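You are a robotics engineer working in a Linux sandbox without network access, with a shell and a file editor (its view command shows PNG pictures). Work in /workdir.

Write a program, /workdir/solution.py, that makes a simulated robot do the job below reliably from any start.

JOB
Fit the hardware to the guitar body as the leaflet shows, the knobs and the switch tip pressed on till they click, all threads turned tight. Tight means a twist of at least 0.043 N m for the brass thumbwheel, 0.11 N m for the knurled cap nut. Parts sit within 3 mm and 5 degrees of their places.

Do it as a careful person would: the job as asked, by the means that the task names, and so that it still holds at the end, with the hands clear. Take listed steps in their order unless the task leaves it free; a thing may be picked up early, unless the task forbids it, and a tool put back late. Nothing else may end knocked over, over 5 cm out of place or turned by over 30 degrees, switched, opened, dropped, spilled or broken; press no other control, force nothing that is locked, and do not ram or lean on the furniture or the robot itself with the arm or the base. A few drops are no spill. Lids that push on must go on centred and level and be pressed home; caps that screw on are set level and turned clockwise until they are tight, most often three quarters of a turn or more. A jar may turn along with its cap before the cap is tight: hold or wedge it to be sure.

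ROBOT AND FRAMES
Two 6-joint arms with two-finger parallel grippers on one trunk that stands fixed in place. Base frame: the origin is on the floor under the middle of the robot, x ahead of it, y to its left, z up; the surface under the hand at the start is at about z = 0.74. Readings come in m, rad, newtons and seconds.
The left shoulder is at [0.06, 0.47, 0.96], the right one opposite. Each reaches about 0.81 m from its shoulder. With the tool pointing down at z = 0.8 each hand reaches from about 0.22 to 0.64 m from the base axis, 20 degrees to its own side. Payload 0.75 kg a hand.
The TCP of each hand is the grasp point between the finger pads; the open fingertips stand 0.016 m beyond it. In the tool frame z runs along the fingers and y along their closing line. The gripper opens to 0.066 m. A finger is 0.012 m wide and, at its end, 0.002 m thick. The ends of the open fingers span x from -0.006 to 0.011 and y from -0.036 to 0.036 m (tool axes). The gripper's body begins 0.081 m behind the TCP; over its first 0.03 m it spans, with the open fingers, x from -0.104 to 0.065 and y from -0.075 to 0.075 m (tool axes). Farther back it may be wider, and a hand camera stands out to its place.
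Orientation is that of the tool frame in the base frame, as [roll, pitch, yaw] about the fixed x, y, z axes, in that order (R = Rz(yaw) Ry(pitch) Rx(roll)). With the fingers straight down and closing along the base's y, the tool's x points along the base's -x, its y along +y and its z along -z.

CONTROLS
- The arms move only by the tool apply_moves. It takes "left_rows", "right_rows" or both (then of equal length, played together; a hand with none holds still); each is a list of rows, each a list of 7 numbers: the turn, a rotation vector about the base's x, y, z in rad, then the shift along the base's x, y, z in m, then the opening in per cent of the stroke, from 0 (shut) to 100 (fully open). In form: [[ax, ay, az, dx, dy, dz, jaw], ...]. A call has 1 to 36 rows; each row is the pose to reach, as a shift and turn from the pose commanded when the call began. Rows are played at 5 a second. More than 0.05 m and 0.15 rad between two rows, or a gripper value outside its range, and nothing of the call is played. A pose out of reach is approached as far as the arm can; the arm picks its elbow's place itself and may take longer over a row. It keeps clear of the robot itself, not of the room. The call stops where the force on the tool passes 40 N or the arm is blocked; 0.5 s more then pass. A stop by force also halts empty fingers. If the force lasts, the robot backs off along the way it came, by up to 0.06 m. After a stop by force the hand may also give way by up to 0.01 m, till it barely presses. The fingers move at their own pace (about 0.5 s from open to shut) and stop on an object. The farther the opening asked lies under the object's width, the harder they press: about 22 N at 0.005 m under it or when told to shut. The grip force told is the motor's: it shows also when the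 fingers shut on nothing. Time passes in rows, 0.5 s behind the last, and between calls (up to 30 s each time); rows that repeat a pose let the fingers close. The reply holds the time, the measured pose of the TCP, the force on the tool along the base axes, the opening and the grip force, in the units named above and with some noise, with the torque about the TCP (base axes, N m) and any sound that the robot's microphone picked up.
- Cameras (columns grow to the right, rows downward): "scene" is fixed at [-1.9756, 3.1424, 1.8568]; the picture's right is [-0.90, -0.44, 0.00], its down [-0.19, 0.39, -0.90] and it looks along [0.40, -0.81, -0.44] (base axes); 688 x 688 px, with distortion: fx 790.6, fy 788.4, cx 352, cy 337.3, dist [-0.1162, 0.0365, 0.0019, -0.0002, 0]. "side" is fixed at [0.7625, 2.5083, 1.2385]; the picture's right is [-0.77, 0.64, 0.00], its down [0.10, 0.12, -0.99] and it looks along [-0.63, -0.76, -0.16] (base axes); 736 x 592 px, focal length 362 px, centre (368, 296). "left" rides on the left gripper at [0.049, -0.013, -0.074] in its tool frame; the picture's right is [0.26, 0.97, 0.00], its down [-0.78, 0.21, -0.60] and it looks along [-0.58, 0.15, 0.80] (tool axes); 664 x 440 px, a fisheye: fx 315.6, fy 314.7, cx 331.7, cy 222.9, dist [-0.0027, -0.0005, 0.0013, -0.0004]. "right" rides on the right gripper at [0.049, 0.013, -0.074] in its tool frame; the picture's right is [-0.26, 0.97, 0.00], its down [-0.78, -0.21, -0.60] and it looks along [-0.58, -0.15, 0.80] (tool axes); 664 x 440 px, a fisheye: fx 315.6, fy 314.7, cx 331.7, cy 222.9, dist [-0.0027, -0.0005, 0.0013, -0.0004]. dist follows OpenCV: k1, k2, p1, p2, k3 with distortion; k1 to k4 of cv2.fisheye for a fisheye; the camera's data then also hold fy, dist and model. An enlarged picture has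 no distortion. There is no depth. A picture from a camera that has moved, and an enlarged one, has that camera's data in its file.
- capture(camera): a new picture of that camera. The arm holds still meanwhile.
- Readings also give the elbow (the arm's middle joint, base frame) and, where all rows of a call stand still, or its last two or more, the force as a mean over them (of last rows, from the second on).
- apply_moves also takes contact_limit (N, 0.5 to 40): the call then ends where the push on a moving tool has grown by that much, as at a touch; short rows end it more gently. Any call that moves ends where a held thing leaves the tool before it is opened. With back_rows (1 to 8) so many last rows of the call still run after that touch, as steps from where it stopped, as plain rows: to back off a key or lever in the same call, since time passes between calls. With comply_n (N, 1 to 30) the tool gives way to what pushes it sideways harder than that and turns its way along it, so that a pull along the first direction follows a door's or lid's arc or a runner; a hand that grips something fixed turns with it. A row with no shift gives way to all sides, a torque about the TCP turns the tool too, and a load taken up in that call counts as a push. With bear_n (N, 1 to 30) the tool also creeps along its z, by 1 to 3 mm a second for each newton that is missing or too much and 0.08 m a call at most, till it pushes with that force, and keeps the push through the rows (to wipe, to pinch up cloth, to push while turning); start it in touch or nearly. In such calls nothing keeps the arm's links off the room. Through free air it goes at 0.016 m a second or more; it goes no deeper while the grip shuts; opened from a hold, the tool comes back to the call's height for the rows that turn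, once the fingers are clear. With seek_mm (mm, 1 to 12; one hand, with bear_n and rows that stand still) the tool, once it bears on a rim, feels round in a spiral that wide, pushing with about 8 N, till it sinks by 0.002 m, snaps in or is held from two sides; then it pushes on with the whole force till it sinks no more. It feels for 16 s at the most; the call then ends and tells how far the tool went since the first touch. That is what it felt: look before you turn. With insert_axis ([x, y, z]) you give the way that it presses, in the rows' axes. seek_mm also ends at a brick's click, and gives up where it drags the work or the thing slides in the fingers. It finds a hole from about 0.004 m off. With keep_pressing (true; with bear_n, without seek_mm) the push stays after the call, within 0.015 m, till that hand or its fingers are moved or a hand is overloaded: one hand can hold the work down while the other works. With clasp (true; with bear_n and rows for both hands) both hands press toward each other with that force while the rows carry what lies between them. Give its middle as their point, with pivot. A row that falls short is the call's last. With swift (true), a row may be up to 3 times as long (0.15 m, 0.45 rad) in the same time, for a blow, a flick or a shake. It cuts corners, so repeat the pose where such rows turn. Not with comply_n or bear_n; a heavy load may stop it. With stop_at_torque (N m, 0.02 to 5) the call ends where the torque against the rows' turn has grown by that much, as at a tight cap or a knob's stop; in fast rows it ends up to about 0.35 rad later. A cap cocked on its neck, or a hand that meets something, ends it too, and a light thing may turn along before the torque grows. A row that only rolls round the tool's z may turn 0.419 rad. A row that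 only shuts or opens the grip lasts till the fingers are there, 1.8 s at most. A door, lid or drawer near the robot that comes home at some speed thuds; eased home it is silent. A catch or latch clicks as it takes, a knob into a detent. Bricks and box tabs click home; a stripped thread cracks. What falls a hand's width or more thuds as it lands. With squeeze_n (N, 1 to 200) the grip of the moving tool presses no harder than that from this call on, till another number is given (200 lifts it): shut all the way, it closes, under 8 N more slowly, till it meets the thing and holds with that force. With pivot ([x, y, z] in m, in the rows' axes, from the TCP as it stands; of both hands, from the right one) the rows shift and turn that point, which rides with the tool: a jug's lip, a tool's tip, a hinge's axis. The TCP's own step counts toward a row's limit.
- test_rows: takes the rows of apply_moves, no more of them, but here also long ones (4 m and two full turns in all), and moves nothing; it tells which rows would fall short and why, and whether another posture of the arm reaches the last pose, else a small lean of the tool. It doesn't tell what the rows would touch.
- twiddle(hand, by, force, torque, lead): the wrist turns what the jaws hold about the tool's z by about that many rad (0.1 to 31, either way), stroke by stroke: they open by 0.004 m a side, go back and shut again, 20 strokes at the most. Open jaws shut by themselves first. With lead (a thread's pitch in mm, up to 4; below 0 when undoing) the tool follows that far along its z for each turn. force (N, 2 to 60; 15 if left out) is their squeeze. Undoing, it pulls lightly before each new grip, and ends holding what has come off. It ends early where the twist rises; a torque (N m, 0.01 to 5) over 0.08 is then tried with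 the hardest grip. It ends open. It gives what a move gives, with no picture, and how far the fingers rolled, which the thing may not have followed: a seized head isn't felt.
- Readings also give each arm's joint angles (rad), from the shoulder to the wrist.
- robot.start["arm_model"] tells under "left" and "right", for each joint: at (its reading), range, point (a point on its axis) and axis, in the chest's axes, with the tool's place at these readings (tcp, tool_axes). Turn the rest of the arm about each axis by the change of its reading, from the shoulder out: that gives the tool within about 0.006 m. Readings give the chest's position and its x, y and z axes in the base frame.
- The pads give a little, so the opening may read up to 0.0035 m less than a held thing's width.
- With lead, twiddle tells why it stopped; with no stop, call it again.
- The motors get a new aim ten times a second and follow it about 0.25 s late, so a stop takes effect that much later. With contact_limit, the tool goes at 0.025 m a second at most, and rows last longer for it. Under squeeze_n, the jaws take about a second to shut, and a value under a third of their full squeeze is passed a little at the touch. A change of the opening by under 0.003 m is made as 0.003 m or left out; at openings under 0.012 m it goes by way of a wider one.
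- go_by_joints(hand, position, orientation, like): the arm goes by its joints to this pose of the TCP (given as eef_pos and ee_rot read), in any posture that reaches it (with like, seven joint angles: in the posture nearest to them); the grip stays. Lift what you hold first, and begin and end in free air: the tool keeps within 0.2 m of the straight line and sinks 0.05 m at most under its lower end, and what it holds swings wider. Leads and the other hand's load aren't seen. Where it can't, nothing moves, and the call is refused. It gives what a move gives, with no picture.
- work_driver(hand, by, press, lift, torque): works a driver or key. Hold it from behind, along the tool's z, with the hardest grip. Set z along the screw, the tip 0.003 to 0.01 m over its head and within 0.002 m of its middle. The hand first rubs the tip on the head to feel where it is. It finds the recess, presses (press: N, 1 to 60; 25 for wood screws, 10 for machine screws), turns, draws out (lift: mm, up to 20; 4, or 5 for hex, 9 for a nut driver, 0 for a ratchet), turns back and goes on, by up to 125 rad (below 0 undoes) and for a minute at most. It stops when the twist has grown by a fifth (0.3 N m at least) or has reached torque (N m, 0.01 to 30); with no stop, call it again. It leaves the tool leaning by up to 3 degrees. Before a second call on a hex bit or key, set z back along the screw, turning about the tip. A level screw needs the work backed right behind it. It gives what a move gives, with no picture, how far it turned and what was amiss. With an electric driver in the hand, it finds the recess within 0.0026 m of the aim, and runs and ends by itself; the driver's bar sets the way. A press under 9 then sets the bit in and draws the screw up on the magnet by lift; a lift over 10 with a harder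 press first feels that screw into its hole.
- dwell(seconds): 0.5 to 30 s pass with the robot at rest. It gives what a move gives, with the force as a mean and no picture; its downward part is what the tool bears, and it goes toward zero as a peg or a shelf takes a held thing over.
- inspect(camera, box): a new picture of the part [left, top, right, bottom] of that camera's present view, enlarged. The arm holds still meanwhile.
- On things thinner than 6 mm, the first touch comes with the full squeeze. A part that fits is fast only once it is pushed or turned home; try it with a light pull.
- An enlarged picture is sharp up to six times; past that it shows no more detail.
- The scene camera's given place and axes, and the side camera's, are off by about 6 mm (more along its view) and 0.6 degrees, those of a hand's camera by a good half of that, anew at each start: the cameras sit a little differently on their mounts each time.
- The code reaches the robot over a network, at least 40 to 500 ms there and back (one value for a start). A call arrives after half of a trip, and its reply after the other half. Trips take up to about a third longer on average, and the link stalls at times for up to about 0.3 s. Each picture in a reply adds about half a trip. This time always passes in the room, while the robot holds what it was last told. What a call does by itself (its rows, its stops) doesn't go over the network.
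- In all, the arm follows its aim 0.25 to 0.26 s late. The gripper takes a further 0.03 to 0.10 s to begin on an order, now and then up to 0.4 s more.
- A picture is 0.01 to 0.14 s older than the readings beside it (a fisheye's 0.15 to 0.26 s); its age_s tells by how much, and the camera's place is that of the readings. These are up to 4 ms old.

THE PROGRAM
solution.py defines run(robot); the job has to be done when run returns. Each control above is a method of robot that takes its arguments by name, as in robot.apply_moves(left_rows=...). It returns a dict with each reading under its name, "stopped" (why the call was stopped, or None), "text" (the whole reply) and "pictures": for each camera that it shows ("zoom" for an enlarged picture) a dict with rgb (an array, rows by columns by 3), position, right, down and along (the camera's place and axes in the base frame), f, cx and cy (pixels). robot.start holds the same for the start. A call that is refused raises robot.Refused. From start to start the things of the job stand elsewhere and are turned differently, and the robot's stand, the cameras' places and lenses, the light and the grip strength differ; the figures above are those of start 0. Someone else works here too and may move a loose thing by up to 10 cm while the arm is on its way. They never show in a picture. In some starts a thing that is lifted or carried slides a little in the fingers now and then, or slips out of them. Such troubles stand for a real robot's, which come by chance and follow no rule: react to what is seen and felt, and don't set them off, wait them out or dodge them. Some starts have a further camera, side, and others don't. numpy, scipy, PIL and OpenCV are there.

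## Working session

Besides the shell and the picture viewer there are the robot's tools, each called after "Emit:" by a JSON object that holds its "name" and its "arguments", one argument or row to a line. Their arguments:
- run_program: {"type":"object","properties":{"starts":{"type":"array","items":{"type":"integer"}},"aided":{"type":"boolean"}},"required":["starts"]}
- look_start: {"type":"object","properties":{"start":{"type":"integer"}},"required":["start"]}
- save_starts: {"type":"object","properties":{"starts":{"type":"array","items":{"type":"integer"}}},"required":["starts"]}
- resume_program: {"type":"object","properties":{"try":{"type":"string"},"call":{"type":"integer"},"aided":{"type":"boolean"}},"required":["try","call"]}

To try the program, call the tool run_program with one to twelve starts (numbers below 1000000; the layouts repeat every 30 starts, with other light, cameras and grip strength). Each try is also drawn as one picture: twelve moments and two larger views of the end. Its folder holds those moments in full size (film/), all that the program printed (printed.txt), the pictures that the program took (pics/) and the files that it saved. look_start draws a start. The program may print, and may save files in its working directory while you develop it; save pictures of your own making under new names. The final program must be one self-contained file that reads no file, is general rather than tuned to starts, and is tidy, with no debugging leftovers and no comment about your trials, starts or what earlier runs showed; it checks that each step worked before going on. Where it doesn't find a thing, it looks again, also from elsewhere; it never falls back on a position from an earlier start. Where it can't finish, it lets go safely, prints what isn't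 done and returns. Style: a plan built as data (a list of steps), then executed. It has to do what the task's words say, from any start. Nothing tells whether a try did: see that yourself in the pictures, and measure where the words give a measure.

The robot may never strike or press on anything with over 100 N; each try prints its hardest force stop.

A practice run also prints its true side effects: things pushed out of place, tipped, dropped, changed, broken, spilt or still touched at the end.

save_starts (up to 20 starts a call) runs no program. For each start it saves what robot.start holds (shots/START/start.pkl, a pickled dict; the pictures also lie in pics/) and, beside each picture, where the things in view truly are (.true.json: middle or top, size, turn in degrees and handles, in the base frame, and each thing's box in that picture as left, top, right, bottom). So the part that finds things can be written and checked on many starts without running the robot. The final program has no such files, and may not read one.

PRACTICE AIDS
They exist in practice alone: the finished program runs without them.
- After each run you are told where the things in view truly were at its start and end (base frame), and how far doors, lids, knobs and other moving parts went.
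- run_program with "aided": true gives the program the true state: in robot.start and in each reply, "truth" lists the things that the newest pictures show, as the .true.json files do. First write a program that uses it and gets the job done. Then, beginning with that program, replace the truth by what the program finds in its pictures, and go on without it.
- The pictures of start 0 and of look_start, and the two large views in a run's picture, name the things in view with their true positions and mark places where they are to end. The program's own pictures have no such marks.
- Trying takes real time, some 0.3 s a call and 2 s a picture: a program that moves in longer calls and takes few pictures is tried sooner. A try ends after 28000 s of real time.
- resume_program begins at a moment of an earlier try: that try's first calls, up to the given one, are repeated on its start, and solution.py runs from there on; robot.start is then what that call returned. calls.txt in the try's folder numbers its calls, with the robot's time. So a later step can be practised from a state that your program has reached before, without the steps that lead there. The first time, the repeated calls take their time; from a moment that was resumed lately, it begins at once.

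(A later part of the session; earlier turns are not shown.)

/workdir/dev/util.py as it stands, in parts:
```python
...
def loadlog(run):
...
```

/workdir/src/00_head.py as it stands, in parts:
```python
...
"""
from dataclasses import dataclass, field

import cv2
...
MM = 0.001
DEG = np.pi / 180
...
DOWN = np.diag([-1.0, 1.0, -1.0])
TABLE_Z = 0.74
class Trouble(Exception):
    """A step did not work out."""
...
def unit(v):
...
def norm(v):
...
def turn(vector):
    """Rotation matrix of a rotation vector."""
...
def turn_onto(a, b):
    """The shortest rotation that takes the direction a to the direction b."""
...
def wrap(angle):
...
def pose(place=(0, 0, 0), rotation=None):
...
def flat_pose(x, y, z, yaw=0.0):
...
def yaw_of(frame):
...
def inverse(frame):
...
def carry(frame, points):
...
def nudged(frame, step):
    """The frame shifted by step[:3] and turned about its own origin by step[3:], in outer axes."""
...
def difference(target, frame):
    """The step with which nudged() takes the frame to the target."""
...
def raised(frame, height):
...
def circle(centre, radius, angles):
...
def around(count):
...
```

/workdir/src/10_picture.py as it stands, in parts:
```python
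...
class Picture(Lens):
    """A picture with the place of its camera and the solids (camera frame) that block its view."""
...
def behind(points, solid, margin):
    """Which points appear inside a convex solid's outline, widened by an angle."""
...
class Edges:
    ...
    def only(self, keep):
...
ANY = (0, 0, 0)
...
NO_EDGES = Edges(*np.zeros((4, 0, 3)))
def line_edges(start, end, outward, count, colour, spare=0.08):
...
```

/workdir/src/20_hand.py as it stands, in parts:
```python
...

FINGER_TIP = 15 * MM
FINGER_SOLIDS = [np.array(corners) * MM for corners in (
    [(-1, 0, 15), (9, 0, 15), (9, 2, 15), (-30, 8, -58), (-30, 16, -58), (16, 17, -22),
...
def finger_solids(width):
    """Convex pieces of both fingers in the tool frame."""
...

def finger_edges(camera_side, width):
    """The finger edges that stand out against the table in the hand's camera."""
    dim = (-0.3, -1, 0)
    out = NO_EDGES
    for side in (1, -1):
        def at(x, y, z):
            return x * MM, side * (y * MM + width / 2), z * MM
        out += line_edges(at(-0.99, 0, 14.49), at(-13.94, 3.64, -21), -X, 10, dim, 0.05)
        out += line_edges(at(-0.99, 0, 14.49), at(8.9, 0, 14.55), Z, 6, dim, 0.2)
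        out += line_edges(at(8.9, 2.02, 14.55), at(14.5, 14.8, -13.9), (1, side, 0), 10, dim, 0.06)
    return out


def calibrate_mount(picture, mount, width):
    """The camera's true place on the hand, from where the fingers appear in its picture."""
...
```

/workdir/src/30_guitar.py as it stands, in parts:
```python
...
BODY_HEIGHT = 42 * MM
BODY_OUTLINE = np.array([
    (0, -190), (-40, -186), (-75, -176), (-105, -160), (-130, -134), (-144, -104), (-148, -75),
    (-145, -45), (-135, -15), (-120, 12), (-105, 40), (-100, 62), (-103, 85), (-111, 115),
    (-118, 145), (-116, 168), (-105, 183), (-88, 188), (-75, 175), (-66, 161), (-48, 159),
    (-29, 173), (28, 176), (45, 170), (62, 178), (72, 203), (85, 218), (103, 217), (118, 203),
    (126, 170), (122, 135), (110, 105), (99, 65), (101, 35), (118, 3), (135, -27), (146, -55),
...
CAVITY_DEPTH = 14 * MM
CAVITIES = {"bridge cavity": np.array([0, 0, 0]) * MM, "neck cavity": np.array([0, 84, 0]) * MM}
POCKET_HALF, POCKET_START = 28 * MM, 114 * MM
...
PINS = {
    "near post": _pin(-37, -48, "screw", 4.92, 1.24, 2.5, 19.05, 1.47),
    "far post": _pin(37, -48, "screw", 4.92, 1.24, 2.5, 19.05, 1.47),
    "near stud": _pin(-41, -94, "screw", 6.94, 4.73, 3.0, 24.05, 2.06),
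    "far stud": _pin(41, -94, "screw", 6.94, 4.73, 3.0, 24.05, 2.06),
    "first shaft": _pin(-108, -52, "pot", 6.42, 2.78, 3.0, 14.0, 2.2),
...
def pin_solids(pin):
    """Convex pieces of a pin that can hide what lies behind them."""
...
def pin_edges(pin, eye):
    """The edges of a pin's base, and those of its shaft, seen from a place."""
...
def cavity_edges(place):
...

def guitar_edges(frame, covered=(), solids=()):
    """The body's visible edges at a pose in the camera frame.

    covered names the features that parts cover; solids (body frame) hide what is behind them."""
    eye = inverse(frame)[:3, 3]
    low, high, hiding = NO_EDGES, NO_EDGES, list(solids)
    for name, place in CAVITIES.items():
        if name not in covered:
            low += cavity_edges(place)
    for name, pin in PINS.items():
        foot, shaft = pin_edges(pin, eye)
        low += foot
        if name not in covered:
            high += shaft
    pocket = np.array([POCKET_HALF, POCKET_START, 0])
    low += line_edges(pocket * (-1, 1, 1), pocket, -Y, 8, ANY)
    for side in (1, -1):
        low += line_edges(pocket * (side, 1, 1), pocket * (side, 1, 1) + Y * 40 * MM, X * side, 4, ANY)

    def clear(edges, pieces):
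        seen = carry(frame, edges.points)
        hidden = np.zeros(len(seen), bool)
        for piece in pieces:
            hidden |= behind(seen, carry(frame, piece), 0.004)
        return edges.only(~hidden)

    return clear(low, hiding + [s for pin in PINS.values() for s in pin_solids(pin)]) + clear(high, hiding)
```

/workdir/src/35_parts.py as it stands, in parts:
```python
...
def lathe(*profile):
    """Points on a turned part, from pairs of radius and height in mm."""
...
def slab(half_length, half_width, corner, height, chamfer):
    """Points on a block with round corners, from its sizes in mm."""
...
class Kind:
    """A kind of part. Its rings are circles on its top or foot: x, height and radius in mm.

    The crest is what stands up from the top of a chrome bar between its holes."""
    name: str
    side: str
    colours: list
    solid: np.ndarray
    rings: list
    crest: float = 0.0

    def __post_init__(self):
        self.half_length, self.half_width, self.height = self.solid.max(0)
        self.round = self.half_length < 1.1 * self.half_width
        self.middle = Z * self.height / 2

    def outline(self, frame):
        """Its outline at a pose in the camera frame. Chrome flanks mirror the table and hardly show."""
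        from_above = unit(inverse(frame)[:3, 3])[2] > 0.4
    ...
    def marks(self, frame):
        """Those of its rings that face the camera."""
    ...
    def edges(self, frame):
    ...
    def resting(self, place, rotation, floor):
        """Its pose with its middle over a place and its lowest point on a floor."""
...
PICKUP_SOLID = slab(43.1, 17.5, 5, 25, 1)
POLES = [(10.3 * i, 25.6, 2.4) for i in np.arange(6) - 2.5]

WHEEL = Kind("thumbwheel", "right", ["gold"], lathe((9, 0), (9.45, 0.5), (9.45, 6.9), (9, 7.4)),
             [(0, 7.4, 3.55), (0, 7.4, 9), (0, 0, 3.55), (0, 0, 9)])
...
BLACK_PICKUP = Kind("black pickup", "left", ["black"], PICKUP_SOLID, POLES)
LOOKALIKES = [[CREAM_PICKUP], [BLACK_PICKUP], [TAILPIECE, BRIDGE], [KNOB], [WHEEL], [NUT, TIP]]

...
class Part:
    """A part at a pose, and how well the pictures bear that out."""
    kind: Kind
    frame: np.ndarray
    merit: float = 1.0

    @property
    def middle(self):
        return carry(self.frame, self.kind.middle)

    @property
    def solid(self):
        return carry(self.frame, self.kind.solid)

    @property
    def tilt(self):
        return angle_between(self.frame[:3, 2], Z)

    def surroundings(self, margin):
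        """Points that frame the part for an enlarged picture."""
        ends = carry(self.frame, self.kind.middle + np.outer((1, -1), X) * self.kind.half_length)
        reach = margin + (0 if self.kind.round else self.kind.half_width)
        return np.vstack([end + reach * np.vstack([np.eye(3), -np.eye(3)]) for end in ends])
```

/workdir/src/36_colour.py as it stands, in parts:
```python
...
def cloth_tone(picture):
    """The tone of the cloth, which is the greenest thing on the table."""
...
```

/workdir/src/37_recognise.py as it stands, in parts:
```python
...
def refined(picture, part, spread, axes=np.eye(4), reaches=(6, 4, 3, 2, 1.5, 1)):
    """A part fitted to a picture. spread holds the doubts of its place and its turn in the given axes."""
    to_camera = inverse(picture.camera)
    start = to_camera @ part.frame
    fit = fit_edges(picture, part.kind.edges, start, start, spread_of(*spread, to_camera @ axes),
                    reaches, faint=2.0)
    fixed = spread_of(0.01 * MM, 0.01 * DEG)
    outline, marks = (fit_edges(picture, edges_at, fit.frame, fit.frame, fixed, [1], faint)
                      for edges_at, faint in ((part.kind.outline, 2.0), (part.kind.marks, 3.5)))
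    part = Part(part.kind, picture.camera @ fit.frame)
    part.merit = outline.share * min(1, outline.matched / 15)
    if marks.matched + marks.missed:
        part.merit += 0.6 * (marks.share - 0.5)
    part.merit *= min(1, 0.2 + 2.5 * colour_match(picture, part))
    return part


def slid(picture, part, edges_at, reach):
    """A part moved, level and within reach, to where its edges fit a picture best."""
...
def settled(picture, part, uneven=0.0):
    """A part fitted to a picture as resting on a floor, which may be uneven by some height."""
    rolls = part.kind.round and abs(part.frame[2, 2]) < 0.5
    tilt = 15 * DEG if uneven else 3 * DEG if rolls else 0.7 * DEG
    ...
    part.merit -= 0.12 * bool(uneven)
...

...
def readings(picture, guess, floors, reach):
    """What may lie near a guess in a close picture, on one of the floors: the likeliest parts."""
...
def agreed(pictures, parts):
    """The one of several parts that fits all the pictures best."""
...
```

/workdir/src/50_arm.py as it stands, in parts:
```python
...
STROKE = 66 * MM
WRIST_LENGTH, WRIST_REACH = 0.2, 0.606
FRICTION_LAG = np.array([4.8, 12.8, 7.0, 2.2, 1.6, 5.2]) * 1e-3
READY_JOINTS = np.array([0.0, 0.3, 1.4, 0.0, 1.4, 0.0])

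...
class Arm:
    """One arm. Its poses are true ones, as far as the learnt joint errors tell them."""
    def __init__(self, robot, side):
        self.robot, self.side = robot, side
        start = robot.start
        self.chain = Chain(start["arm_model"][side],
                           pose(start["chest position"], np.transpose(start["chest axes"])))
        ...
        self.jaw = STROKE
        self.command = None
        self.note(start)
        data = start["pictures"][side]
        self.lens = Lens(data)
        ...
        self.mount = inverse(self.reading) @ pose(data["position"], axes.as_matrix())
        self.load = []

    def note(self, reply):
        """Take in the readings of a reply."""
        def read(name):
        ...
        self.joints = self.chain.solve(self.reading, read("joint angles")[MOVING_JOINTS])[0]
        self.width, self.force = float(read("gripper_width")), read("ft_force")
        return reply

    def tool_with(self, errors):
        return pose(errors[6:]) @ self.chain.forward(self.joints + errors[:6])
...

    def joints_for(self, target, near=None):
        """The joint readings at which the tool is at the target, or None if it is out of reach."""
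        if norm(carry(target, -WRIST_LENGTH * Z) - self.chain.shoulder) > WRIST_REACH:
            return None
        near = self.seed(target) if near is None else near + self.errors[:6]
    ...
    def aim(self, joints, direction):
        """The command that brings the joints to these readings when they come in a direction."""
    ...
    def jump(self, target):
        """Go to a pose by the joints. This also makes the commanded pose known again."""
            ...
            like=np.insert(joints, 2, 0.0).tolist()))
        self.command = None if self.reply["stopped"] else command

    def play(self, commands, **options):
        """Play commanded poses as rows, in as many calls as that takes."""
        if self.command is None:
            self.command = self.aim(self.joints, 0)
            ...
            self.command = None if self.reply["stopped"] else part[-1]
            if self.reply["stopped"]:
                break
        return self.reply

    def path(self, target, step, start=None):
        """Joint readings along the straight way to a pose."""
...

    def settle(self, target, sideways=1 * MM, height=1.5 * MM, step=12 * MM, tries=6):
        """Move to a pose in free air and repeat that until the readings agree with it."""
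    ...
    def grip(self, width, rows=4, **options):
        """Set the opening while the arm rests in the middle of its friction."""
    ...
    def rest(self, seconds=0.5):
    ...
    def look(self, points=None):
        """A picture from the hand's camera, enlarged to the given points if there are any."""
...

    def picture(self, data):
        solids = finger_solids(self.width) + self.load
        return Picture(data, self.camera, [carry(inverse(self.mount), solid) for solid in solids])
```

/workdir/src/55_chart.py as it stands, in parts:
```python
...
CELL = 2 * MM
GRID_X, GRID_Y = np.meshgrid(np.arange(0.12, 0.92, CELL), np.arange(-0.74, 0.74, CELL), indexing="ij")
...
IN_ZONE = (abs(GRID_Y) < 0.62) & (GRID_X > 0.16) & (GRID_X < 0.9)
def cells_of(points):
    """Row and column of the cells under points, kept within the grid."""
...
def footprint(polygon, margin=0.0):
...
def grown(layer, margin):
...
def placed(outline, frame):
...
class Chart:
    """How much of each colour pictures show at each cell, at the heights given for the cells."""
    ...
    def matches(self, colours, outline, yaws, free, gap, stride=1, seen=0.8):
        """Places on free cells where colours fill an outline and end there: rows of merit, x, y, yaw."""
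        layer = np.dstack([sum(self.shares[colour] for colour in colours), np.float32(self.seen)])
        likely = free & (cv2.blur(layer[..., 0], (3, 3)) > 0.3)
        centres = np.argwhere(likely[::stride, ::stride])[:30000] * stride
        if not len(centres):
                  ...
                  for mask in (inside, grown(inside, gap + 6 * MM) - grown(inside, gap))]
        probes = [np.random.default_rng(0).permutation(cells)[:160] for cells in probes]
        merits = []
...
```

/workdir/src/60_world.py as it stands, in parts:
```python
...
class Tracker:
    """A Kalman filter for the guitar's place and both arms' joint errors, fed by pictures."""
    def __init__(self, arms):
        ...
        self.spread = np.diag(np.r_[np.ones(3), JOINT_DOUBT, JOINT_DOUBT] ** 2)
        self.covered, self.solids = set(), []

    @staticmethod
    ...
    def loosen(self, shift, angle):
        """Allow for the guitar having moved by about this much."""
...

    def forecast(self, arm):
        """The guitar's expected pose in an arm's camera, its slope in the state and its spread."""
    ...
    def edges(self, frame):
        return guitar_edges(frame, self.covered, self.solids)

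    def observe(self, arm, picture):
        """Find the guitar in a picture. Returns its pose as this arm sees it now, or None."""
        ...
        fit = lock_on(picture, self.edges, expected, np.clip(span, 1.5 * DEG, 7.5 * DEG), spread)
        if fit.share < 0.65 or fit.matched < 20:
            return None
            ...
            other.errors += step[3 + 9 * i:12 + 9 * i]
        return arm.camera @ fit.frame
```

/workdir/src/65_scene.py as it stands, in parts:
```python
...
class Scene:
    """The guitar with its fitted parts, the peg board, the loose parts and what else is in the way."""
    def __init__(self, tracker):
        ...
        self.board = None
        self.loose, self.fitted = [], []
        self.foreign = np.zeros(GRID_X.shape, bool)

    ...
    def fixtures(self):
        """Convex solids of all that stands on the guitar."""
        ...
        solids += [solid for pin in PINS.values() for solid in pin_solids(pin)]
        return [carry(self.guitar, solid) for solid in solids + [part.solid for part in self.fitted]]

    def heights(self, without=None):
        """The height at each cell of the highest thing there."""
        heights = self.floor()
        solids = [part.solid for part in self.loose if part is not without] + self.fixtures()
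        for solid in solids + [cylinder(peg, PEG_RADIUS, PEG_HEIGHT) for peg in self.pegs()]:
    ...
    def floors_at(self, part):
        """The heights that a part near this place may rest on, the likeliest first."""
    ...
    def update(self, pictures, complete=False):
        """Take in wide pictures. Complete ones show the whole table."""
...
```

View /tmp/a.png

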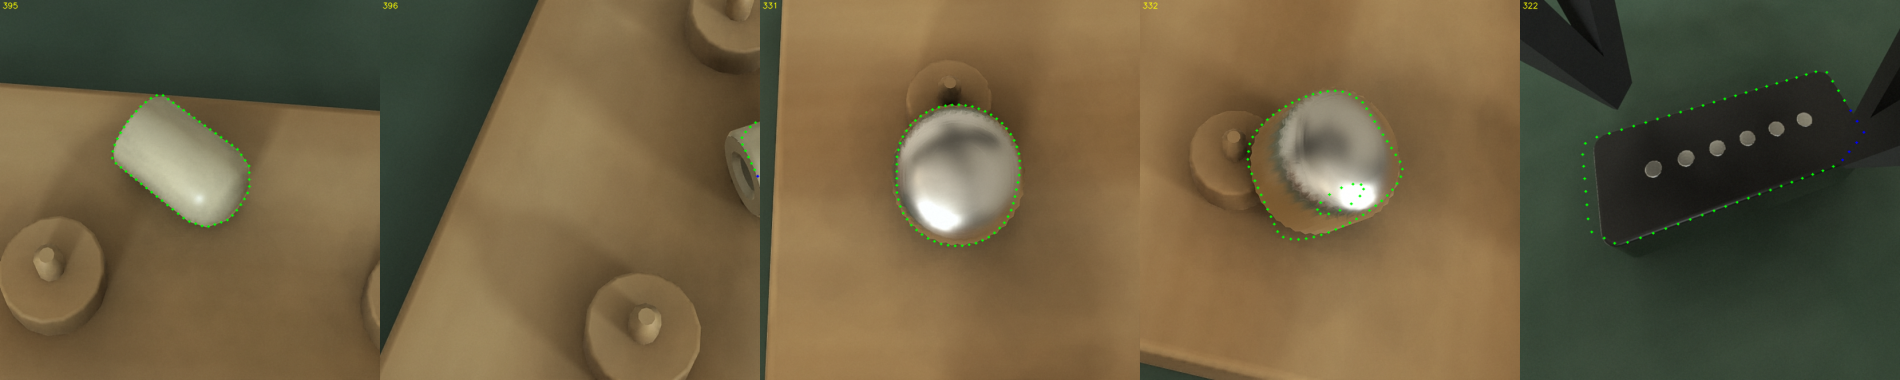

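```bash
cd /workdir; python3 - <<'E'
p='/workdir/src/37_recognise.py'; s=open(p).read()
s=s.replace("part.merit += 0.6 * (marks.share - 0.5)","part.merit += (0.6 if part.kind.round else 1.0) * (marks.share - 0.5)")
open(p,'w').write(s)

p='/workdir/src/35_parts.py'; s=open(p).read()
s=s.replace('''    The crest is what stands up from the top of a chrome bar between its holes."""''','''    The fingertips stay at grip_height over its foot. A crest stands up between a bar's holes."""''')
s=s.replace('''    rings: list
    crest''','''    rings: list
    grip_height: float
    crest''')
a=s.index('WHEEL = Kind('); b=s.index('LOOKALIKES =')
s=s[:a]+'''WHEEL = Kind("thumbwheel", "right", ["gold"], lathe((9.1, 0), (9.55, 0.5), (9.55, 6.9), (9.1, 7.4)),
             [(0, z, radius) for z in (0, 7.4) for radius in (3.58, 9.1)], 1 * MM)
NUT = Kind("cap nut", "right", ["chrome"], lathe((9, 0), (8.8, 9.7), (8, 11.2), (3.7, 12.8)),
           [(0, 0, 3.3)], 2 * MM)
KNOB = Kind("knob", "right", ["black"], lathe((11.36, 0), (11.4, 13.6), (10.2, 15.3), (5.8, 16.4)),
            [(0, 0, 3.3)], 3.5 * MM)
TIP = Kind("switch tip", "right", ["cream"], lathe((5.5, 0), (5.6, 12.6), (4.8, 15), (2.7, 16.6)),
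           [(0, 0, 2.3)], 3 * MM)
BRIDGE = Kind("bridge", "left", ["chrome", "cream", "gold"], slab(44, 6.9, 6.89, 9, 0.7),
              [(x, z, 2.8) for x in (-37, 37) for z in (0, 9)], 1.5 * MM, 5 * MM)
TAILPIECE = Kind("tailpiece", "left", ["chrome", "cream", "gold"], slab(51, 8.75, 8.74, 11.7, 0.8),
                 [(x, z, 3.3) for x in (-41, 41) for z in (0, 11.7)], 2 * MM, 3.3 * MM)
CREAM_PICKUP = Kind("cream pickup", "left", ["cream"], PICKUP_SOLID, POLES, 14.5 * MM)
BLACK_PICKUP = Kind("black pickup", "left", ["black"], PICKUP_SOLID, POLES, 14.5 * MM)
'''+s[b:]
s=s.replace('''    def surroundings(self, margin):
        """Points that frame the part for an enlarged picture."""
        ends = carry(self.frame, self.kind.middle + np.outer((1, -1), X) * self.kind.half_length)
        reach = margin + (0 if self.kind.round else self.kind.half_width)
        return np.vstack([end + reach * np.vstack([np.eye(3), -np.eye(3)]) for end in ends])
''','''    @property
    def lying(self):
        return abs(self.frame[2, 2]) < 0.6

    @property
    def heading(self):
        """The azimuth of the line across which it is gripped; any will do for a standing round part."""
        if self.kind.round:
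            return float(np.arctan2(self.frame[1, 2], self.frame[0, 2])) if self.lying else 0.0
        return yaw_of(self.frame)

    @property
    def width(self):
        return self.kind.height + self.kind.crest / 2 if self.lying and not self.kind.round else (
            2 * self.kind.half_width)

    def seen_from(self, frame):
        return Part(self.kind, frame @ self.frame, self.merit)

    def surroundings(self, margin):
        """Points that frame the part for an enlarged picture."""
        return np.vstack([self.solid[::4] + margin * way for way in (X, -X, Y, -Y)])
''')
open(p,'w').write(s)

p='/workdir/src/37_recognise.py'; s=open(p).read()
s=s.replace("rolls = part.kind.round and abs(part.frame[2, 2]) < 0.5","rolls = part.kind.round and part.lying")
s+='''def in_hand(picture, part, tool):
    """A held part fitted to a picture, allowing for its having slid or swung in the fingers."""
    steady = refined(picture, part, ((1 * MM, 0.4 * MM, 1.3 * MM), np.array([0.7, 3, 0.7]) * DEG), tool)
    if steady.merit > (0.8 if part.kind.round else 1.1):
        return steady
    pinch = carry(tool, (PAD_X, 0, FINGER_TIP - 4 * MM))
    swung = [part.seen_from(pose(pinch) @ pose(rotation=turn(tool[:3, 1] * swing * DEG)) @ pose(-pinch))
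             for swing in (0, 7, -7, 15, -15)]
    trials = [slid(picture, Part(trial.kind, raised(trial.frame, -drop * MM)), trial.kind.edges, 1.5 * MM)
              for trial in swung for drop in (-3, 0, 3, 6)]
    moved = [refined(picture, trial, ((1.5 * MM, 0.4 * MM, 2.5 * MM), np.array([1, 6, 1]) * DEG), tool)
             for trial in sorted(trials, key=lambda trial: -trial.merit)[:3]]
    return max([steady] + moved, key=lambda fit: fit.merit + 0.1 * (fit is steady))


'''
open(p,'w').write(s)

p='/workdir/src/20_hand.py'; s=open(p).read()
s=s.replace("FINGER_TIP = 15 * MM\n","FINGER_TIP, PAD_X = 15 * MM, 3 * MM\n")
s=s.replace('''def finger_edges(''','''def finger_points(width):
    """Points all over the lower part of both fingers in the tool frame."""
    up, across, out, side = np.meshgrid(np.arange(0, 41, 4), np.linspace(0, 1, 5), (0, 0.5, 1), (1, -1))
    x = -1 - 0.4 * up + across * (10 + 0.6 * up)
    return np.stack([x, side * (width / 2 / MM + out * (2 + 0.4 * up)), 15 - up], -1).reshape(-1, 3) * MM


BODY_POINTS = np.vstack(
    [np.stack(np.meshgrid(np.linspace(-104, 65, 12), np.linspace(-75, 75, 11), -81), -1).reshape(-1, 3),
     circle((49, 0, -68), 22, around(10))]
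    + [circle((0, 0, z), 60, around(16)) for z in (-130, -170, -210, -240)]) * MM


def leaning(place, lean, azimuth):
    """A tool pose whose fingers point forward along an azimuth by the lean, the camera behind them."""
    return pose(place, turn(Z * azimuth) @ turn(-Y * lean) @ DOWN)


def finger_edges(''')
open(p,'w').write(s)

p='/workdir/src/30_guitar.py'; s=open(p).read()
s=s[:s.index('def guitar_edges')]+'''def guitar_edges(frame, fitted):
    """The visible edges of the body, with the parts fitted to it, at a pose in the camera frame."""
    eye = inverse(frame)[:3, 3]
    low, high = sum((cavity_edges(place) for place in CAVITIES.values()), NO_EDGES), NO_EDGES
    for pin in PINS.values():
        foot, shaft = pin_edges(pin, eye)
        low, high = low + foot, high + shaft
    pocket = np.array([POCKET_HALF, POCKET_START, 0])
    low += line_edges(pocket * (-1, 1, 1), pocket, -Y, 8, ANY)
    for side in (1, -1):
        low += line_edges(pocket * (side, 1, 1), pocket * (side, 1, 1) + Y * 40 * MM, X * side, 4, ANY)

    def clear(edges, solids, margin):
        seen = carry(frame, edges.points)
        hidden = np.zeros(len(seen), bool)
        for solid in solids:
            hidden |= behind(seen, carry(frame, solid), margin)
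        return edges.only(~hidden)

    low = clear(low, [solid for pin in PINS.values() for solid in pin_solids(pin)], 0.004)
    out = clear(low + high, [part.envelope for part in fitted], 0.012)
    for part in fitted:
        if part.kind.rings is POLES:
            out += part.kind.marks(frame @ part.frame).only(slice(None, None, 3)).seen_from(part.frame)
    return out


'''
open(p,'w').write(s)
p='/workdir/src/35_parts.py'; s=open(p).read()
s=s.replace('''    @property
    def tilt(self):''','''    @property
    def envelope(self):
        """A convex solid that takes in its crest, too."""
        crest = self.kind.solid[self.kind.solid[:, 2] > 0] * (0.68, 0.8, 1) + Z * self.kind.crest
        return carry(self.frame, np.vstack([self.kind.solid, crest]))

    @property
    def tilt(self):''')
open(p,'w').write(s)

p='/workdir/src/60_world.py'; s=open(p).read()
s=s.replace("        self.covered, self.solids = set(), []\n","        self.fitted = []\n")
s=s.replace("return guitar_edges(frame, self.covered, self.solids)","return guitar_edges(frame, self.fitted)")
s=s.replace("if fit.share < 0.65 or fit.matched < 20:","if fit.share < 0.62 or fit.matched < (15 if span < 2 * DEG else 30):")
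s=s.replace('''    def forecast(self''','''    def restart(self, place):
        """Forget where the guitar was, for a rough new place."""
        self.place = np.array(place, float)
        self.spread[:3], self.spread[:, :3] = 0, 0
        self.loosen(20 * MM, 5 * DEG)

    def forecast(self''')
s=s.replace("        return arm.camera @ fit.frame\n","        return arm.camera @ fit.frame\n")
open(p,'w').write(s)

p='/workdir/src/65_scene.py'; s=open(p).read()
s=s.replace("        self.loose, self.fitted = [], []\n","        self.loose = []\n")
s=s.replace("solids + [part.solid for part in self.fitted]]","solids + [part.envelope for part in self.tracker.fitted]]")
s=s.replace("solids = [part.solid for part in self.loose if part is not without] + self.fixtures()","solids = [part.envelope for part in self.loose if part is not without] + self.fixtures()")
open(p,'w').write(s)

p='/workdir/src/55_chart.py'; s=open(p).read()
s=s.replace('''        likely = free & (cv2.blur(layer[..., 0], (3, 3)) > 0.3)
''','''        blur = max(3, int(np.ptp(outline, axis=0).min() / 3 / CELL))
        likely = free & (cv2.blur(layer[..., 0], (blur, blur)) > 0.3)
''')
s=s.replace("permutation(cells)[:160]","permutation(cells)[:160 * stride]")
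open(p,'w').write(s)

p='/workdir/src/50_arm.py'; s=open(p).read()
s=s.replace("WRIST_LENGTH, WRIST_REACH = 0.2, 0.606\n","WRIST_LENGTH, WRIST_REACH = 0.2, 0.606\nTRAVEL_WRIST_Z = 1.09\n")
s=s.replace('''        self.robot, self.side = robot, side
''','''        self.robot, self.side = robot, side
        self.mirror = 1 if side == "right" else -1
''')
s=s.replace('''        self.command = None
        self.note(start)
''','''        self.command, self.held, self.cloth = None, None, None
        self.heard = ""
        self.note(start)
''')
s=s.replace("        self.load = []\n","")
s=s.replace('''read("ft_force")
        return reply
''','''read("ft_force")
        self.heard += "".join(line for line in reply["text"].splitlines() if "heard" in line)
        return reply
''')
s=s.replace('''    def joints_for(self, target, near=None):
        """The joint readings at which the tool is at the target, or None if it is out of reach."""
        if norm(carry(target, -WRIST_LENGTH * Z) - self.chain.shoulder) > WRIST_REACH:
''','''    @property
    def shoulder(self):
        return self.chain.shoulder + self.errors[6:]

    def bearing(self, place):
        """The azimuth of a place from the shoulder."""
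        return float(np.arctan2(*(place[:2] - self.shoulder[:2])[::-1]))

    def spare_reach(self, target):
        return WRIST_REACH - norm(carry(target, -WRIST_LENGTH * Z) - self.shoulder)

    def reaches(self, target, spare=0.0):
        """Whether the arm gets to a pose with some reach and some travel of each joint to spare."""
        joints = self.joints_for(target) if self.spare_reach(target) > spare else None
        return joints is not None and (np.minimum(joints - self.chain.limits[:, 0],
                                                  self.chain.limits[:, 1] - joints) > 0.1).all()

    def drawn_in(self, target):
        """A pose moved level toward the shoulder as far as it lies out of reach."""
        wrist = carry(target, -WRIST_LENGTH * Z) - self.shoulder
        excess = norm(wrist[:2]) - np.sqrt((WRIST_REACH - 5 * MM) ** 2 - wrist[2] ** 2)
        return pose(-unit(wrist * (1, 1, 0)) * max(0, excess)) @ target

    def above(self, target):
        """The pose over a target from which the hand can swing about without touching anything."""
        lift = TRAVEL_WRIST_Z - carry(target, -WRIST_LENGTH * Z)[2]
        return self.drawn_in(raised(target, max(0, lift)))

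    def joints_for(self, target, near=None):
        """The joint readings at which the tool is at the target, or None if it is out of reach."""
        if self.spare_reach(target) < -2 * MM:
''')
a=s.index('    def path(self'); b=s.index('    def settle(self')
s=s[:a]+'''    def follow(self, targets, hold=1, keen=None, **options):
        """Pass through poses, a row each, making up for sag and friction.

        Friction is made up for in full where a joint turns by keen or more in a row."""
        joints = [self.joints]
        for target in targets:
            joints.append(self.joints_for(target, joints[-1]))
            if joints[-1] is None:
                raise Trouble(f"the {self.side} hand can't follow a way")
        directions = np.clip(np.diff(joints, axis=0) / (keen or 0.002 / len(targets)), -1, 1)
        commands = [self.aim(*pair) for pair in zip(joints[1:], directions)]
        self.play(commands + commands[-1:] * hold, **options)

    def move(self, target, step=25 * MM, hold=1, **options):
        """Go straight to a pose. Returns what is still missing."""
        start = self.tool
        way = difference(target, start)
        count = int(max(norm(way[:3]) / step, norm(way[3:]) / (4 * step))) + 1
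        self.follow([nudged(start, way * (i + 1) / count) for i in range(count)], hold, **options)
        return difference(target, self.tool)

    def travel(self, target):
        """Go to a pose in free air: straight if it is near, else over the top of everything."""
        way = difference(target, self.tool)
        if norm(way[:2]) > 0.03 or norm(way[3:]) > 0.3:
            self.rise()
            self.jump(self.above(target))
        if norm(difference(target, self.tool)[:3]) > 8 * MM:
            self.move(target)
        else:
            self.rest()

    def rise(self):
        if self.above(self.tool)[2, 3] > self.tool[2, 3] + 12 * MM:
            self.move(self.above(self.tool), 35 * MM, hold=0)

'''+s[b:]
s=s[:s.index('    def picture(self')]+'''    def picture(self, data):
        fingers = [carry(inverse(self.mount), solid) for solid in finger_solids(self.width)]
        return Picture(data, self.camera, fingers, self.cloth)


'''
s=s.replace('''            if self.reply["stopped"]:
                break
        return self.reply
''','''            self.check_hold()
            if self.reply["stopped"]:
                break
        return self.reply

    def check_hold(self):
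        if self.held and self.width < 2 * self.held.kind.half_width - 6 * MM:
            name, self.held = self.held.kind.name, None
            raise Trouble(f"the {name} slipped out of the fingers")
''')
s=s.replace('''        self.command = None if self.reply["stopped"] else command
''','''        self.command = None if self.reply["stopped"] else command
        self.check_hold()
        if self.reply["stopped"]:
            raise Trouble(f"the {self.side} hand was stopped on its way")
''')
open(p,'w').write(s)
E
cat > src/70_grasp.py <<'E'
# ---------------------------------------------------------------- choosing grasps

HOVER = 28 * MM
LEANS = np.array([-37, -25, -15, -8, 0, 8, 15, 22, 29, 36, 43, 50]) * DEG
FINGERTIP_CORNERS = np.array([(-1, 0, 15), (9, 0, 15)]) * MM


@dataclass
class Grasp:
    """A lean, an azimuth relative to the part's heading and an offset along it toward the wrist."""
    lean: float
    twist: float
    offset: float = 0.0
    pad_x: float = PAD_X

    def askew(self, part):
        """By how much the closing fingers will turn the part."""
        return 0.0 if part.kind.round and not part.lying else wrap(2 * self.twist) / 2

    def opening(self, part):
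        return part.width + 14 * MM + 0.03 * abs(self.askew(part))

    def pinch(self, part):
        along = turn(Z * (part.heading + self.twist - self.askew(part))) @ X
        return part.middle - self.offset * along

    def tool(self, part):
        point, bottom = self.pinch(part), part.solid[:, 2].min()
        if part.lying:
            tips = max(bottom + 1.2 * MM, point[2] - 6 * MM)
        else:
            tips = point[2] - part.kind.middle[2] + part.kind.grip_height
            point[2] = tips + 4 * MM
        tool = leaning(point, self.lean, part.heading + self.twist) @ pose((-self.pad_x, 0, -FINGER_TIP))
        return tool @ pose(Z * (carry(tool, FINGERTIP_CORNERS)[:, 2].min() - tips) / np.cos(self.lean))

    def held(self, part, tool):
        """The part in the frame of a tool that has shut on it, and so centred it and turned it square."""
        held = part.seen_from(inverse(tool))
        pinch = carry(inverse(tool), self.pinch(part))
        if part.kind.round:
            square = turn_onto(held.frame[:3, 2], held.frame[:3, 2] * (1, 0, 1))
        else:
            across = held.frame[:3, 2 if part.lying else 1]
            square = turn_onto(across, Y * np.sign(across[1]))
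        return held.seen_from(pose(pinch * (1, 0, 1), square) @ pose(-pinch))


def grasps_of(part):
    """All grasps of a part, each with a cost that is the higher the less sure it is."""
    if part.kind.round:
        shapes = [(twist, 0, 0) for twist in ((0, np.pi) if part.lying else around(24))]
        shapes += [(end + skew * DEG, 0, 1) for end in (0, np.pi) for skew in (15, -15)] * part.lying
    else:
        shapes = [(end + skew * DEG, offset * MM, offset / 15 + abs(skew) / 12)
                  for end in (0, np.pi) for skew in (0, 15, -15, 30, -30, 42, -42) for offset in (0, 8, 19, 30)]
    return [(cost + abs(lean) * (2 if lean > 0 else 2.5), Grasp(lean, twist, offset))
            for twist, offset, cost in shapes for lean in LEANS]


class Room:
    """The heights of the things on the table, for trying out poses of a hand."""

    def __init__(self, heights):
        self.heights = np.float32(heights)
        self.for_fingers = grown(self.heights, 2 * MM)
        self.for_body = grown(self.heights, 10 * MM) + 6 * MM

    def crowding(self, tool, *widths):
        """How many points of the fingers would touch something; infinite if the gripper's body would."""
        body = carry(tool, BODY_POINTS)
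        if (body[:, 2] < self.for_body[cells_of(body)]).any():
            return np.inf
        fingers = carry(tool, np.vstack([finger_points(width) for width in widths]))
        return np.clip((self.for_fingers[cells_of(fingers)] - fingers[:, 2]) / (3 * MM), 0, 1).sum()

    def grasps(self, arm, part, failed=()):
        """The grasps of a part that an arm may reach, best first. failed holds tool poses to shun."""
        ranked = []
        for cost, grasp in grasps_of(part):
            tool = grasp.tool(part)
            if arm.spare_reach(tool) > 2 * MM:
                cost += 0.06 * self.crowding(tool, part.width, grasp.opening(part))
                cost += 0.15 * abs(wrap(part.heading + grasp.twist - arm.bearing(part.middle)))
                cost += 0.6 * np.clip(1 - arm.spare_reach(tool) / (12 * MM), 0, 1)
                cost += sum(0.8 for other in failed if norm(difference(other, tool) * (25, 25, 0, 1, 1, 1)) < 0.6)
                ranked.append((cost, grasp))
        return (grasp for cost, grasp in sorted(ranked, key=lambda pair: pair[0])
                if cost < np.inf and arm.reaches(grasp.tool(part)))

    def spins(self, arm, held, seat):
        """The turns about a seat's upright at which an arm can put a held part there, best first."""
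        ranked = []
        for spin in around(24 if held.kind.round else 2):
            tool = seat @ flat_pose(0, 0, 0, spin) @ inverse(held.frame)
            if arm.spare_reach(raised(tool, 15 * MM)) > 6 * MM:
                width = 2 * held.kind.half_width
                cost = 0.2 * self.crowding(raised(tool, 2 * MM), width, width + 8 * MM)
                cost += abs(wrap(np.arctan2(-tool[0, 1], tool[1, 1]) - arm.bearing(seat[:3, 3])))
                ranked.append((cost, spin, tool))
        return (spin for cost, spin, tool in sorted(ranked, key=lambda entry: entry[0])
                if cost < 4 and arm.reaches(tool))

    def spots(self, arm, kind, shunned):
        """Bare places, handy for an arm, where a part can be put down, best first."""
        bare = np.uint8((self.heights < TABLE_Z + MM) & ~shunned)
        space = cv2.distanceTransform(bare, cv2.DIST_L2, 5) * CELL - kind.half_length
        cost = np.hypot(GRID_X - 0.43, GRID_Y + 0.4 * arm.mirror) + 4 * np.maximum(0, 45 * MM - space)
        cost[space < 15 * MM] = np.inf
        for _ in range(6):
            cell = np.unravel_index(cost.argmin(), cost.shape)
            if cost[cell] < np.inf:
                yield np.array([GRID_X[cell], GRID_Y[cell], TABLE_Z])
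            cost[np.hypot(GRID_X - GRID_X[cell], GRID_Y - GRID_Y[cell]) < 0.05] = np.inf

    def put_down(self, arm, held, lean, shunned):
        """A tool pose with the given lean that puts a held part on a bare place, or None."""
        width = 2 * held.kind.half_width
        for spot in self.spots(arm, held.kind, shunned):
            for twist in (0, 0.4, -0.4, 0.8, -0.8, 1.3, -1.3):
                rotation = (leaning(spot, lean, arm.bearing(spot) + twist) @ held.frame)[:3, :3]
                tool = held.kind.resting(spot, rotation, TABLE_Z) @ inverse(held.frame)
                tool = raised(tool, max(0, TABLE_Z + MM - carry(tool, FINGERTIP_CORNERS)[:, 2].min()))
                if self.crowding(tool, width + 10 * MM) < 1 and arm.reaches(tool, 8 * MM):
                    return tool
        return None


def righting_lean(part, grasp):
    """The lean at which a grasp puts a part down a quarter turn nearer to upright, if it can."""
    if not part.kind.round or part.tilt < 50 * DEG:
        return None
    swing = np.sign(np.cos(grasp.twist)) if part.lying else -np.sign(grasp.lean)
    lean = np.clip(grasp.lean + swing * np.pi / 2, LEANS[0], LEANS[-1])
    return lean if abs(lean - grasp.lean) > 75 * DEG else None


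E
cat > src/80_job.py <<'E'
# ---------------------------------------------------------------- looking about and handling parts
# Poses are given for the right arm and mirrored for the left one.

PARKED = (0.28, -0.40, -0.15, 0.0)
SURVEY_VIEWS = [(0.30, -0.40, -0.25, 0.0), (0.57, -0.45, 0.0, -0.3), (0.47, -0.30, -0.25, 0.3),
                (0.32, -0.25, -0.25, 0.3), (0.27, -0.05, -0.25, 0.3)]
SEARCH_VIEWS = [(0.32, -0.06, -0.2, 0.0), (0.26, -0.15, -0.25, 0.5), (0.42, -0.2, 0.0, 0.8)]
GUITAR_VIEWS = [(0.0, 0.0, 0.13, 0.17), (0.2, 1.2, 0.09, 0.17), (0.6, 0.3, 0.02, 0.15)]
GUITAR_FEATURES = np.array([(-120, -120, 0), (50, -110, 20), (50, 110, 0), (-100, 30, 0), (-50, 110, 0)]) * MM
GOOD_MERIT, POOR_MERIT = 0.6, 0.38


class Bench:
    """Both arms, and what they know of the table."""

    def __init__(self, robot):
        self.robot = robot
        self.arms = {side: Arm(robot, side) for side in ("left", "right")}
        self.tracker = Tracker(list(self.arms.values()))
        self.scene = Scene(self.tracker)
        self.arm = None
        self.failed_grasps, self.false_parts = [], []
        self.kept_clear = np.zeros(GRID_X.shape, bool)

    def view(self, arm, x, y, lean, azimuth):
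        return leaning((x, y * arm.mirror, 1.0), lean, azimuth * arm.mirror)

    def park(self, arm):
        arm.rise()
        arm.jump(self.view(arm, *PARKED))

    def use(self, side):
        """Work with one arm; the other one gets out of its way."""
        if self.arm not in (None, self.arms[side]):
            self.park(self.arm)
        self.arm = self.arms[side]
        return self.arm

    def wide_picture(self, tool):
        arm = self.arm
        if arm.jaw < STROKE:
            arm.rise()
            arm.grip(STROKE, 2)
        arm.travel(arm.drawn_in(tool))
        return arm.look()

    def search_guitar(self):
        """Find the guitar by its outline, wherever it lies."""
        for view in SEARCH_VIEWS:
            picture = self.wide_picture(self.view(self.arm, *view))
            rows = Chart([picture], TABLE_Z + 0.8 * BODY_HEIGHT).matches(
                ["body", "flank"], BODY_OUTLINE, around(72), IN_ZONE, 4 * MM, 4, 0.55)
            for _ in range(2):
                if len(rows):
                    self.tracker.restart(rows[0, 1:])
                    if self.tracker.observe(self.arm, picture) is not None:
                        return
                    rows = rows[abs(wrap(rows[:, 3] - rows[0, 3])) > 0.3]
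        raise Trouble("the guitar body can't be found")

    def glance_at_guitar(self):
        """The guitar's pose as the arm sees it from where it is, or None."""
        arm = self.arm
        picture = arm.look(carry(self.tracker.guitar, GUITAR_FEATURES))
        if arm.held:
            picture.blockers.append(carry(inverse(arm.mount), arm.held.envelope))
        self.tracker.loosen(0.3 * MM, 0.1 * DEG)
        guitar = self.tracker.observe(arm, picture)
        if guitar is None:
            spread = self.tracker.spread.copy()
            self.tracker.loosen(6 * MM, 2 * DEG)
            guitar = self.tracker.observe(arm, picture)
            if guitar is None:
                self.tracker.spread = spread
        return guitar

    def study_guitar(self, views=GUITAR_VIEWS):
        """Look at the guitar from several sides, which also tells the arm's joint errors."""
        arm = self.arm
        for lean, azimuth, ahead, distance in views:
            middle = carry(self.tracker.guitar, GUITAR_FEATURES.mean(0))
            tool = leaning(middle, lean, azimuth * arm.mirror) @ pose((ahead, 0, -distance))
            arm.travel(arm.drawn_in(pose(X * max(0, 0.3 - tool[0, 3])) @ tool))
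            if self.glance_at_guitar() is None:
                self.search_guitar()

    def survey(self):
        return [self.wide_picture(self.view(self.arm, *view)) for view in SURVEY_VIEWS]

    def look_about(self, place):
        """Chart the neighbourhood of a place anew."""
        azimuth = self.arm.bearing(place)
        tools = [leaning((*place[:2], 1.0), -0.1, azimuth + twist) @ pose(0.1 * X) for twist in (0.6, -0.6)]
        self.scene.update([self.wide_picture(pose(X * max(0, 0.27 - tool[0, 3])) @ tool) for tool in tools])

    def candidates(self, kind):
        """The loose parts that may be of a kind, those near the arm and not yet in doubt first."""
        def rank(part):
            doubts = sum(norm((part.middle - place)[:2]) < 12 * MM for place in self.false_parts)
            return doubts, part.kind is not kind, part.merit < 0.45, norm(part.middle - self.arms[kind.side].shoulder)

        return [part for part in sorted(self.scene.loose, key=rank) if rank(part)[0] < 2 and part.kind is kind]

    def find(self, kind, choose):
        """A loose part of a kind, examined closely. choose(part) gives the grasp to look from, if any."""
        searches = [kind.side, "left" if kind.side == "right" else "right", kind.side]
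        for _ in range(10):
            for guess in self.candidates(kind)[:1]:
                part = self.examine(guess, choose(guess))
                if part is None:
                    self.false_parts.append(guess.middle)
                    self.look_about(guess.middle)
                elif part.kind is kind:
                    return part
                break
            else:
                if not searches:
                    break
                self.use(searches.pop(0))
                self.scene.update(self.survey())
        raise Trouble(f"no {kind.name} can be found")

    def any_grasp(self, part):
        """Take up the arm that best reaches a part, and give its best grasp."""
        room = Room(self.scene.heights(part))
        for side in sorted(self.arms, key=lambda side: side != part.kind.side):
            for grasp in room.grasps(self.arms[side], part, self.failed_grasps):
                self.use(side)
                return grasp
        raise Trouble(f"the {part.kind.name} lies out of reach")

    def close_picture(self, part, tool):
        arm = self.arm
        arm.jaw = STROKE
        arm.travel(arm.drawn_in(raised(tool, HOVER)))
        return arm.look(part.surroundings(12 * MM))

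    def examine(self, guess, grasp):
        """What really lies where a part was seen, or None; doubtful cases get more views."""
        if grasp:
            self.use(guess.kind.side)
        grasp = grasp or self.any_grasp(guess)
        floors = self.scene.floors_at(guess)
        pictures = [self.close_picture(guess, grasp.tool(guess))]
        pool = readings(pictures[0], guess, floors, 10 * MM)[:3]
        part = pool[0]
        uneven = len(floors) > 1 and guess.kind is not WHEEL
        if part.merit > POOR_MERIT and (part.tilt > 8 * DEG or part.merit < GOOD_MERIT or uneven):
            room, azimuth = Room(self.scene.heights()), guess.heading + grasp.twist
            for twist in (1.1, -1.1):
                for lean in LEANS[LEANS >= 0]:
                    tool = leaning(part.middle + Z * 8 * MM, lean, azimuth + twist) @ pose(-Z * FINGER_TIP)
                    if room.crowding(raised(tool, HOVER), STROKE) < 1 and self.arm.reaches(raised(tool, HOVER)):
                        pictures.append(self.close_picture(part, tool))
                        pool += readings(pictures[-1], guess, floors, 10 * MM)[:2]
                        break
            part = agreed(pictures, pool)
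        self.scene.loose = [other for other in self.scene.loose if other is not guess]
        if part.merit < POOR_MERIT:
            return None
        self.scene.loose.append(part)
        return part

    def pick(self, part, grasp):
        """Take a part and lift it. Returns whether that worked."""
        arm, seen = self.arm, part
        way = difference(arm.drawn_in(raised(grasp.tool(part), HOVER)), arm.tool)
        if norm(way[:3]) > 8 * MM or norm(way[3:]) > 0.12:
            picture = self.close_picture(part, grasp.tool(part))
            seen = refined(picture, slid(picture, part, part.kind.edges, 3 * MM), (1.5 * MM, 2.5 * DEG))
            if seen.merit < min(POOR_MERIT, part.merit - 0.25):
                return False
        tool = grasp.tool(seen)
        arm.jaw = grasp.opening(seen)
        arm.move(arm.drawn_in(raised(tool, 0.7 * HOVER)), 12 * MM)
        miss = arm.settle(tool, 1.3 * MM, 0.8 * MM, tries=5)
        if norm(miss[:3]) < 3.5 * MM:
            arm.grip(0)
        if not -4 * MM < arm.width - seen.width < 2 * MM:
            self.failed_grasps.append(tool)
            self.let_go(grasp.opening(seen))
            return False
        self.scene.loose.remove(part)
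        arm.held = grasp.held(seen, arm.tool)
        arm.move(arm.drawn_in(raised(arm.tool, 0.04)), 12 * MM)
        self.look_in_hand()
        return True

    def look_in_hand(self):
        arm = self.arm
        part = arm.held.seen_from(arm.tool)
        seen = in_hand(arm.look(part.surroundings(5 * MM)), part, arm.tool)
        if seen.merit > POOR_MERIT:
            arm.held = seen.seen_from(inverse(arm.tool))

    def let_go(self, opening=None):
        """Ease off, open the fingers a little and lift the hand clear."""
        arm = self.arm
        arm.grip(arm.jaw, 1)
        arm.held = None
        arm.grip(opening or min(arm.width + 10 * MM, STROKE), 3)
        arm.move(arm.drawn_in(raised(arm.tool, HOVER)), 10 * MM)

    def put_down(self, lean=None):
        """Put the held part on a bare place, with a lean of the hand or else as upright as it can be."""
        arm = self.arm
        if lean is None:
            lean = np.arctan2(arm.held.frame[0, 2], -arm.held.frame[2, 2])
            lean = np.clip(lean, LEANS[0], LEANS[-1]) if abs(lean) < 65 * DEG else 0.0
        tool = Room(self.scene.heights()).put_down(arm, arm.held, lean, self.kept_clear)
        if tool is None:
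            raise Trouble(f"there is no room for the {arm.held.kind.name}")
        arm.travel(arm.drawn_in(raised(tool, 15 * MM)))
        arm.move(raised(tool, -1 * MM), 5 * MM)
        part = arm.held.seen_from(arm.tool)
        self.let_go()
        self.scene.loose.append(part)

    def restage(self, part):
        """Move a part to a handy place, and nearer to upright if it is not."""
        self.any_grasp(part)
        room = Room(self.scene.heights(part))
        grasps = list(islice(room.grasps(self.arm, part, self.failed_grasps), 40))
        options = [(grasp, righting_lean(part, grasp)) for grasp in grasps
                   if room.crowding(grasp.tool(part), grasp.opening(part)) < 8]
        options = [option for option in options if option[1] is not None]
        for grasp, lean in options + [(grasp, grasp.lean) for grasp in grasps]:
            if room.put_down(self.arm, grasp.held(part, grasp.tool(part)), lean, self.kept_clear) is not None:
                if self.pick(part, grasp):
                    self.put_down(None if part.tilt < 50 * DEG else lean)
                return
        raise Trouble(f"the {part.kind.name} can't be moved")


E
cat > src/85_steps.py <<'E'
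# ---------------------------------------------------------------- the steps

WORK_PLACE = np.array([0.335, -0.045])
HANDLE = PINS["near post"]
SWING_AREA = 0.015


def get_ready(bench, step):
    """Calibrate the cameras and the arms, and chart the table."""
    for arm in bench.arms.values():
        arm.jump(pose((0.27, -0.38 * arm.mirror, 0.98), DOWN))
        arm.grip(STROKE, 2)
        picture = arm.look()
        arm.cloth, picture.blockers = cloth_tone(picture), []
        arm.mount = calibrate_mount(picture, arm.mount, STROKE)[0]
    pictures = []
    for side in ("left", "right"):
        bench.use(side)
        if not pictures:
            bench.search_guitar()
        bench.study_guitar()
        pictures += bench.survey()
    bench.scene.update(pictures, complete=True)


def towed_through(guitar):
    """The cells that the guitar sweeps when it is towed by its handle to the work place."""
    swept = np.zeros(GRID_X.shape, bool)
    handle, yaw = carry(guitar, HANDLE.place)[:2], yaw_of(guitar)
    way = (WORK_PLACE - handle) / 12
    for _ in range(13):
        frame = flat_pose(*handle, 0, yaw) @ pose(-HANDLE.place)
        swept |= footprint(placed(BODY_OUTLINE, frame), 25 * MM)
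        lever = handle - frame[:2, 3]
        handle, yaw = handle + way, yaw + (lever[0] * way[1] - lever[1] * way[0]) / SWING_AREA
    return swept


def clear_the_way(bench, step):
    """Move the loose parts out of the guitar's way."""
    bench.kept_clear = towed_through(bench.tracker.guitar)
    for _ in range(10):
        guesses = [part for part in bench.scene.loose if bench.kept_clear[cells_of(part.solid)].any()]
        if not guesses:
            return
        guess = min(guesses, key=lambda part: part.kind.side != bench.arm.side)
        part = bench.examine(guess, None)
        if part is None:
            bench.look_about(guess.middle)
        else:
            bench.restage(part)
    raise Trouble("the way for the guitar body can't be cleared")


def bring_guitar_near(bench, step):
    """Tow the guitar by a bridge post to where a hand can stand upright over each of its threads."""
    for _ in range(4):
        bench.use("right")
        bench.study_guitar(GUITAR_VIEWS[1:2])
        if norm(carry(bench.tracker.guitar, HANDLE.place)[:2] - WORK_PLACE) < 15 * MM:
            bench.kept_clear[:] = False
            return
        clear_the_way(bench, step)
        arm = bench.use("right")

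        def grasp(guitar):
            post = carry(guitar, HANDLE.place + Z * 3.5 * MM)
            way = WORK_PLACE - post[:2]
            azimuth = arm.bearing(post) + wrap(2 * (np.arctan2(way[0], -way[1]) - arm.bearing(post))) / 2
            tools = [leaning(post, lean * DEG, azimuth) @ pose((-4 * MM, 0, -FINGER_TIP)) for lean in (0, 10, 20, 30)]
            return next((tool for tool in tools if arm.reaches(tool, 15 * MM)), tools[-1])

        arm.jaw = 24 * MM
        arm.travel(arm.drawn_in(raised(grasp(bench.tracker.guitar), 35 * MM)))
        guitar = bench.glance_at_guitar()
        if guitar is None:
            continue
        tool = grasp(guitar)
        arm.settle(tool, 1.5 * MM, 1 * MM)
        arm.grip(0)
        goal = pose(np.r_[WORK_PLACE - carry(guitar, HANDLE.place)[:2], 0]) @ tool
        lead = np.zeros(3)
        for _ in range(4):
            miss = arm.move(pose(lead) @ goal, 8 * MM)[:3] - lead
            if norm(miss[:2]) < 6 * MM or arm.width < 2 * MM or arm.reply["stopped"]:
                break
            lead = np.clip(lead + miss * (1, 1, 0.5), -40 * MM, 40 * MM)
        bench.let_go(20 * MM)
        bench.search_guitar()
    raise Trouble("the guitar body can't be brought within reach")


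def fetch(bench, step):
    """Get the step's part into the hand that fits it, held so that it can be put in its place."""
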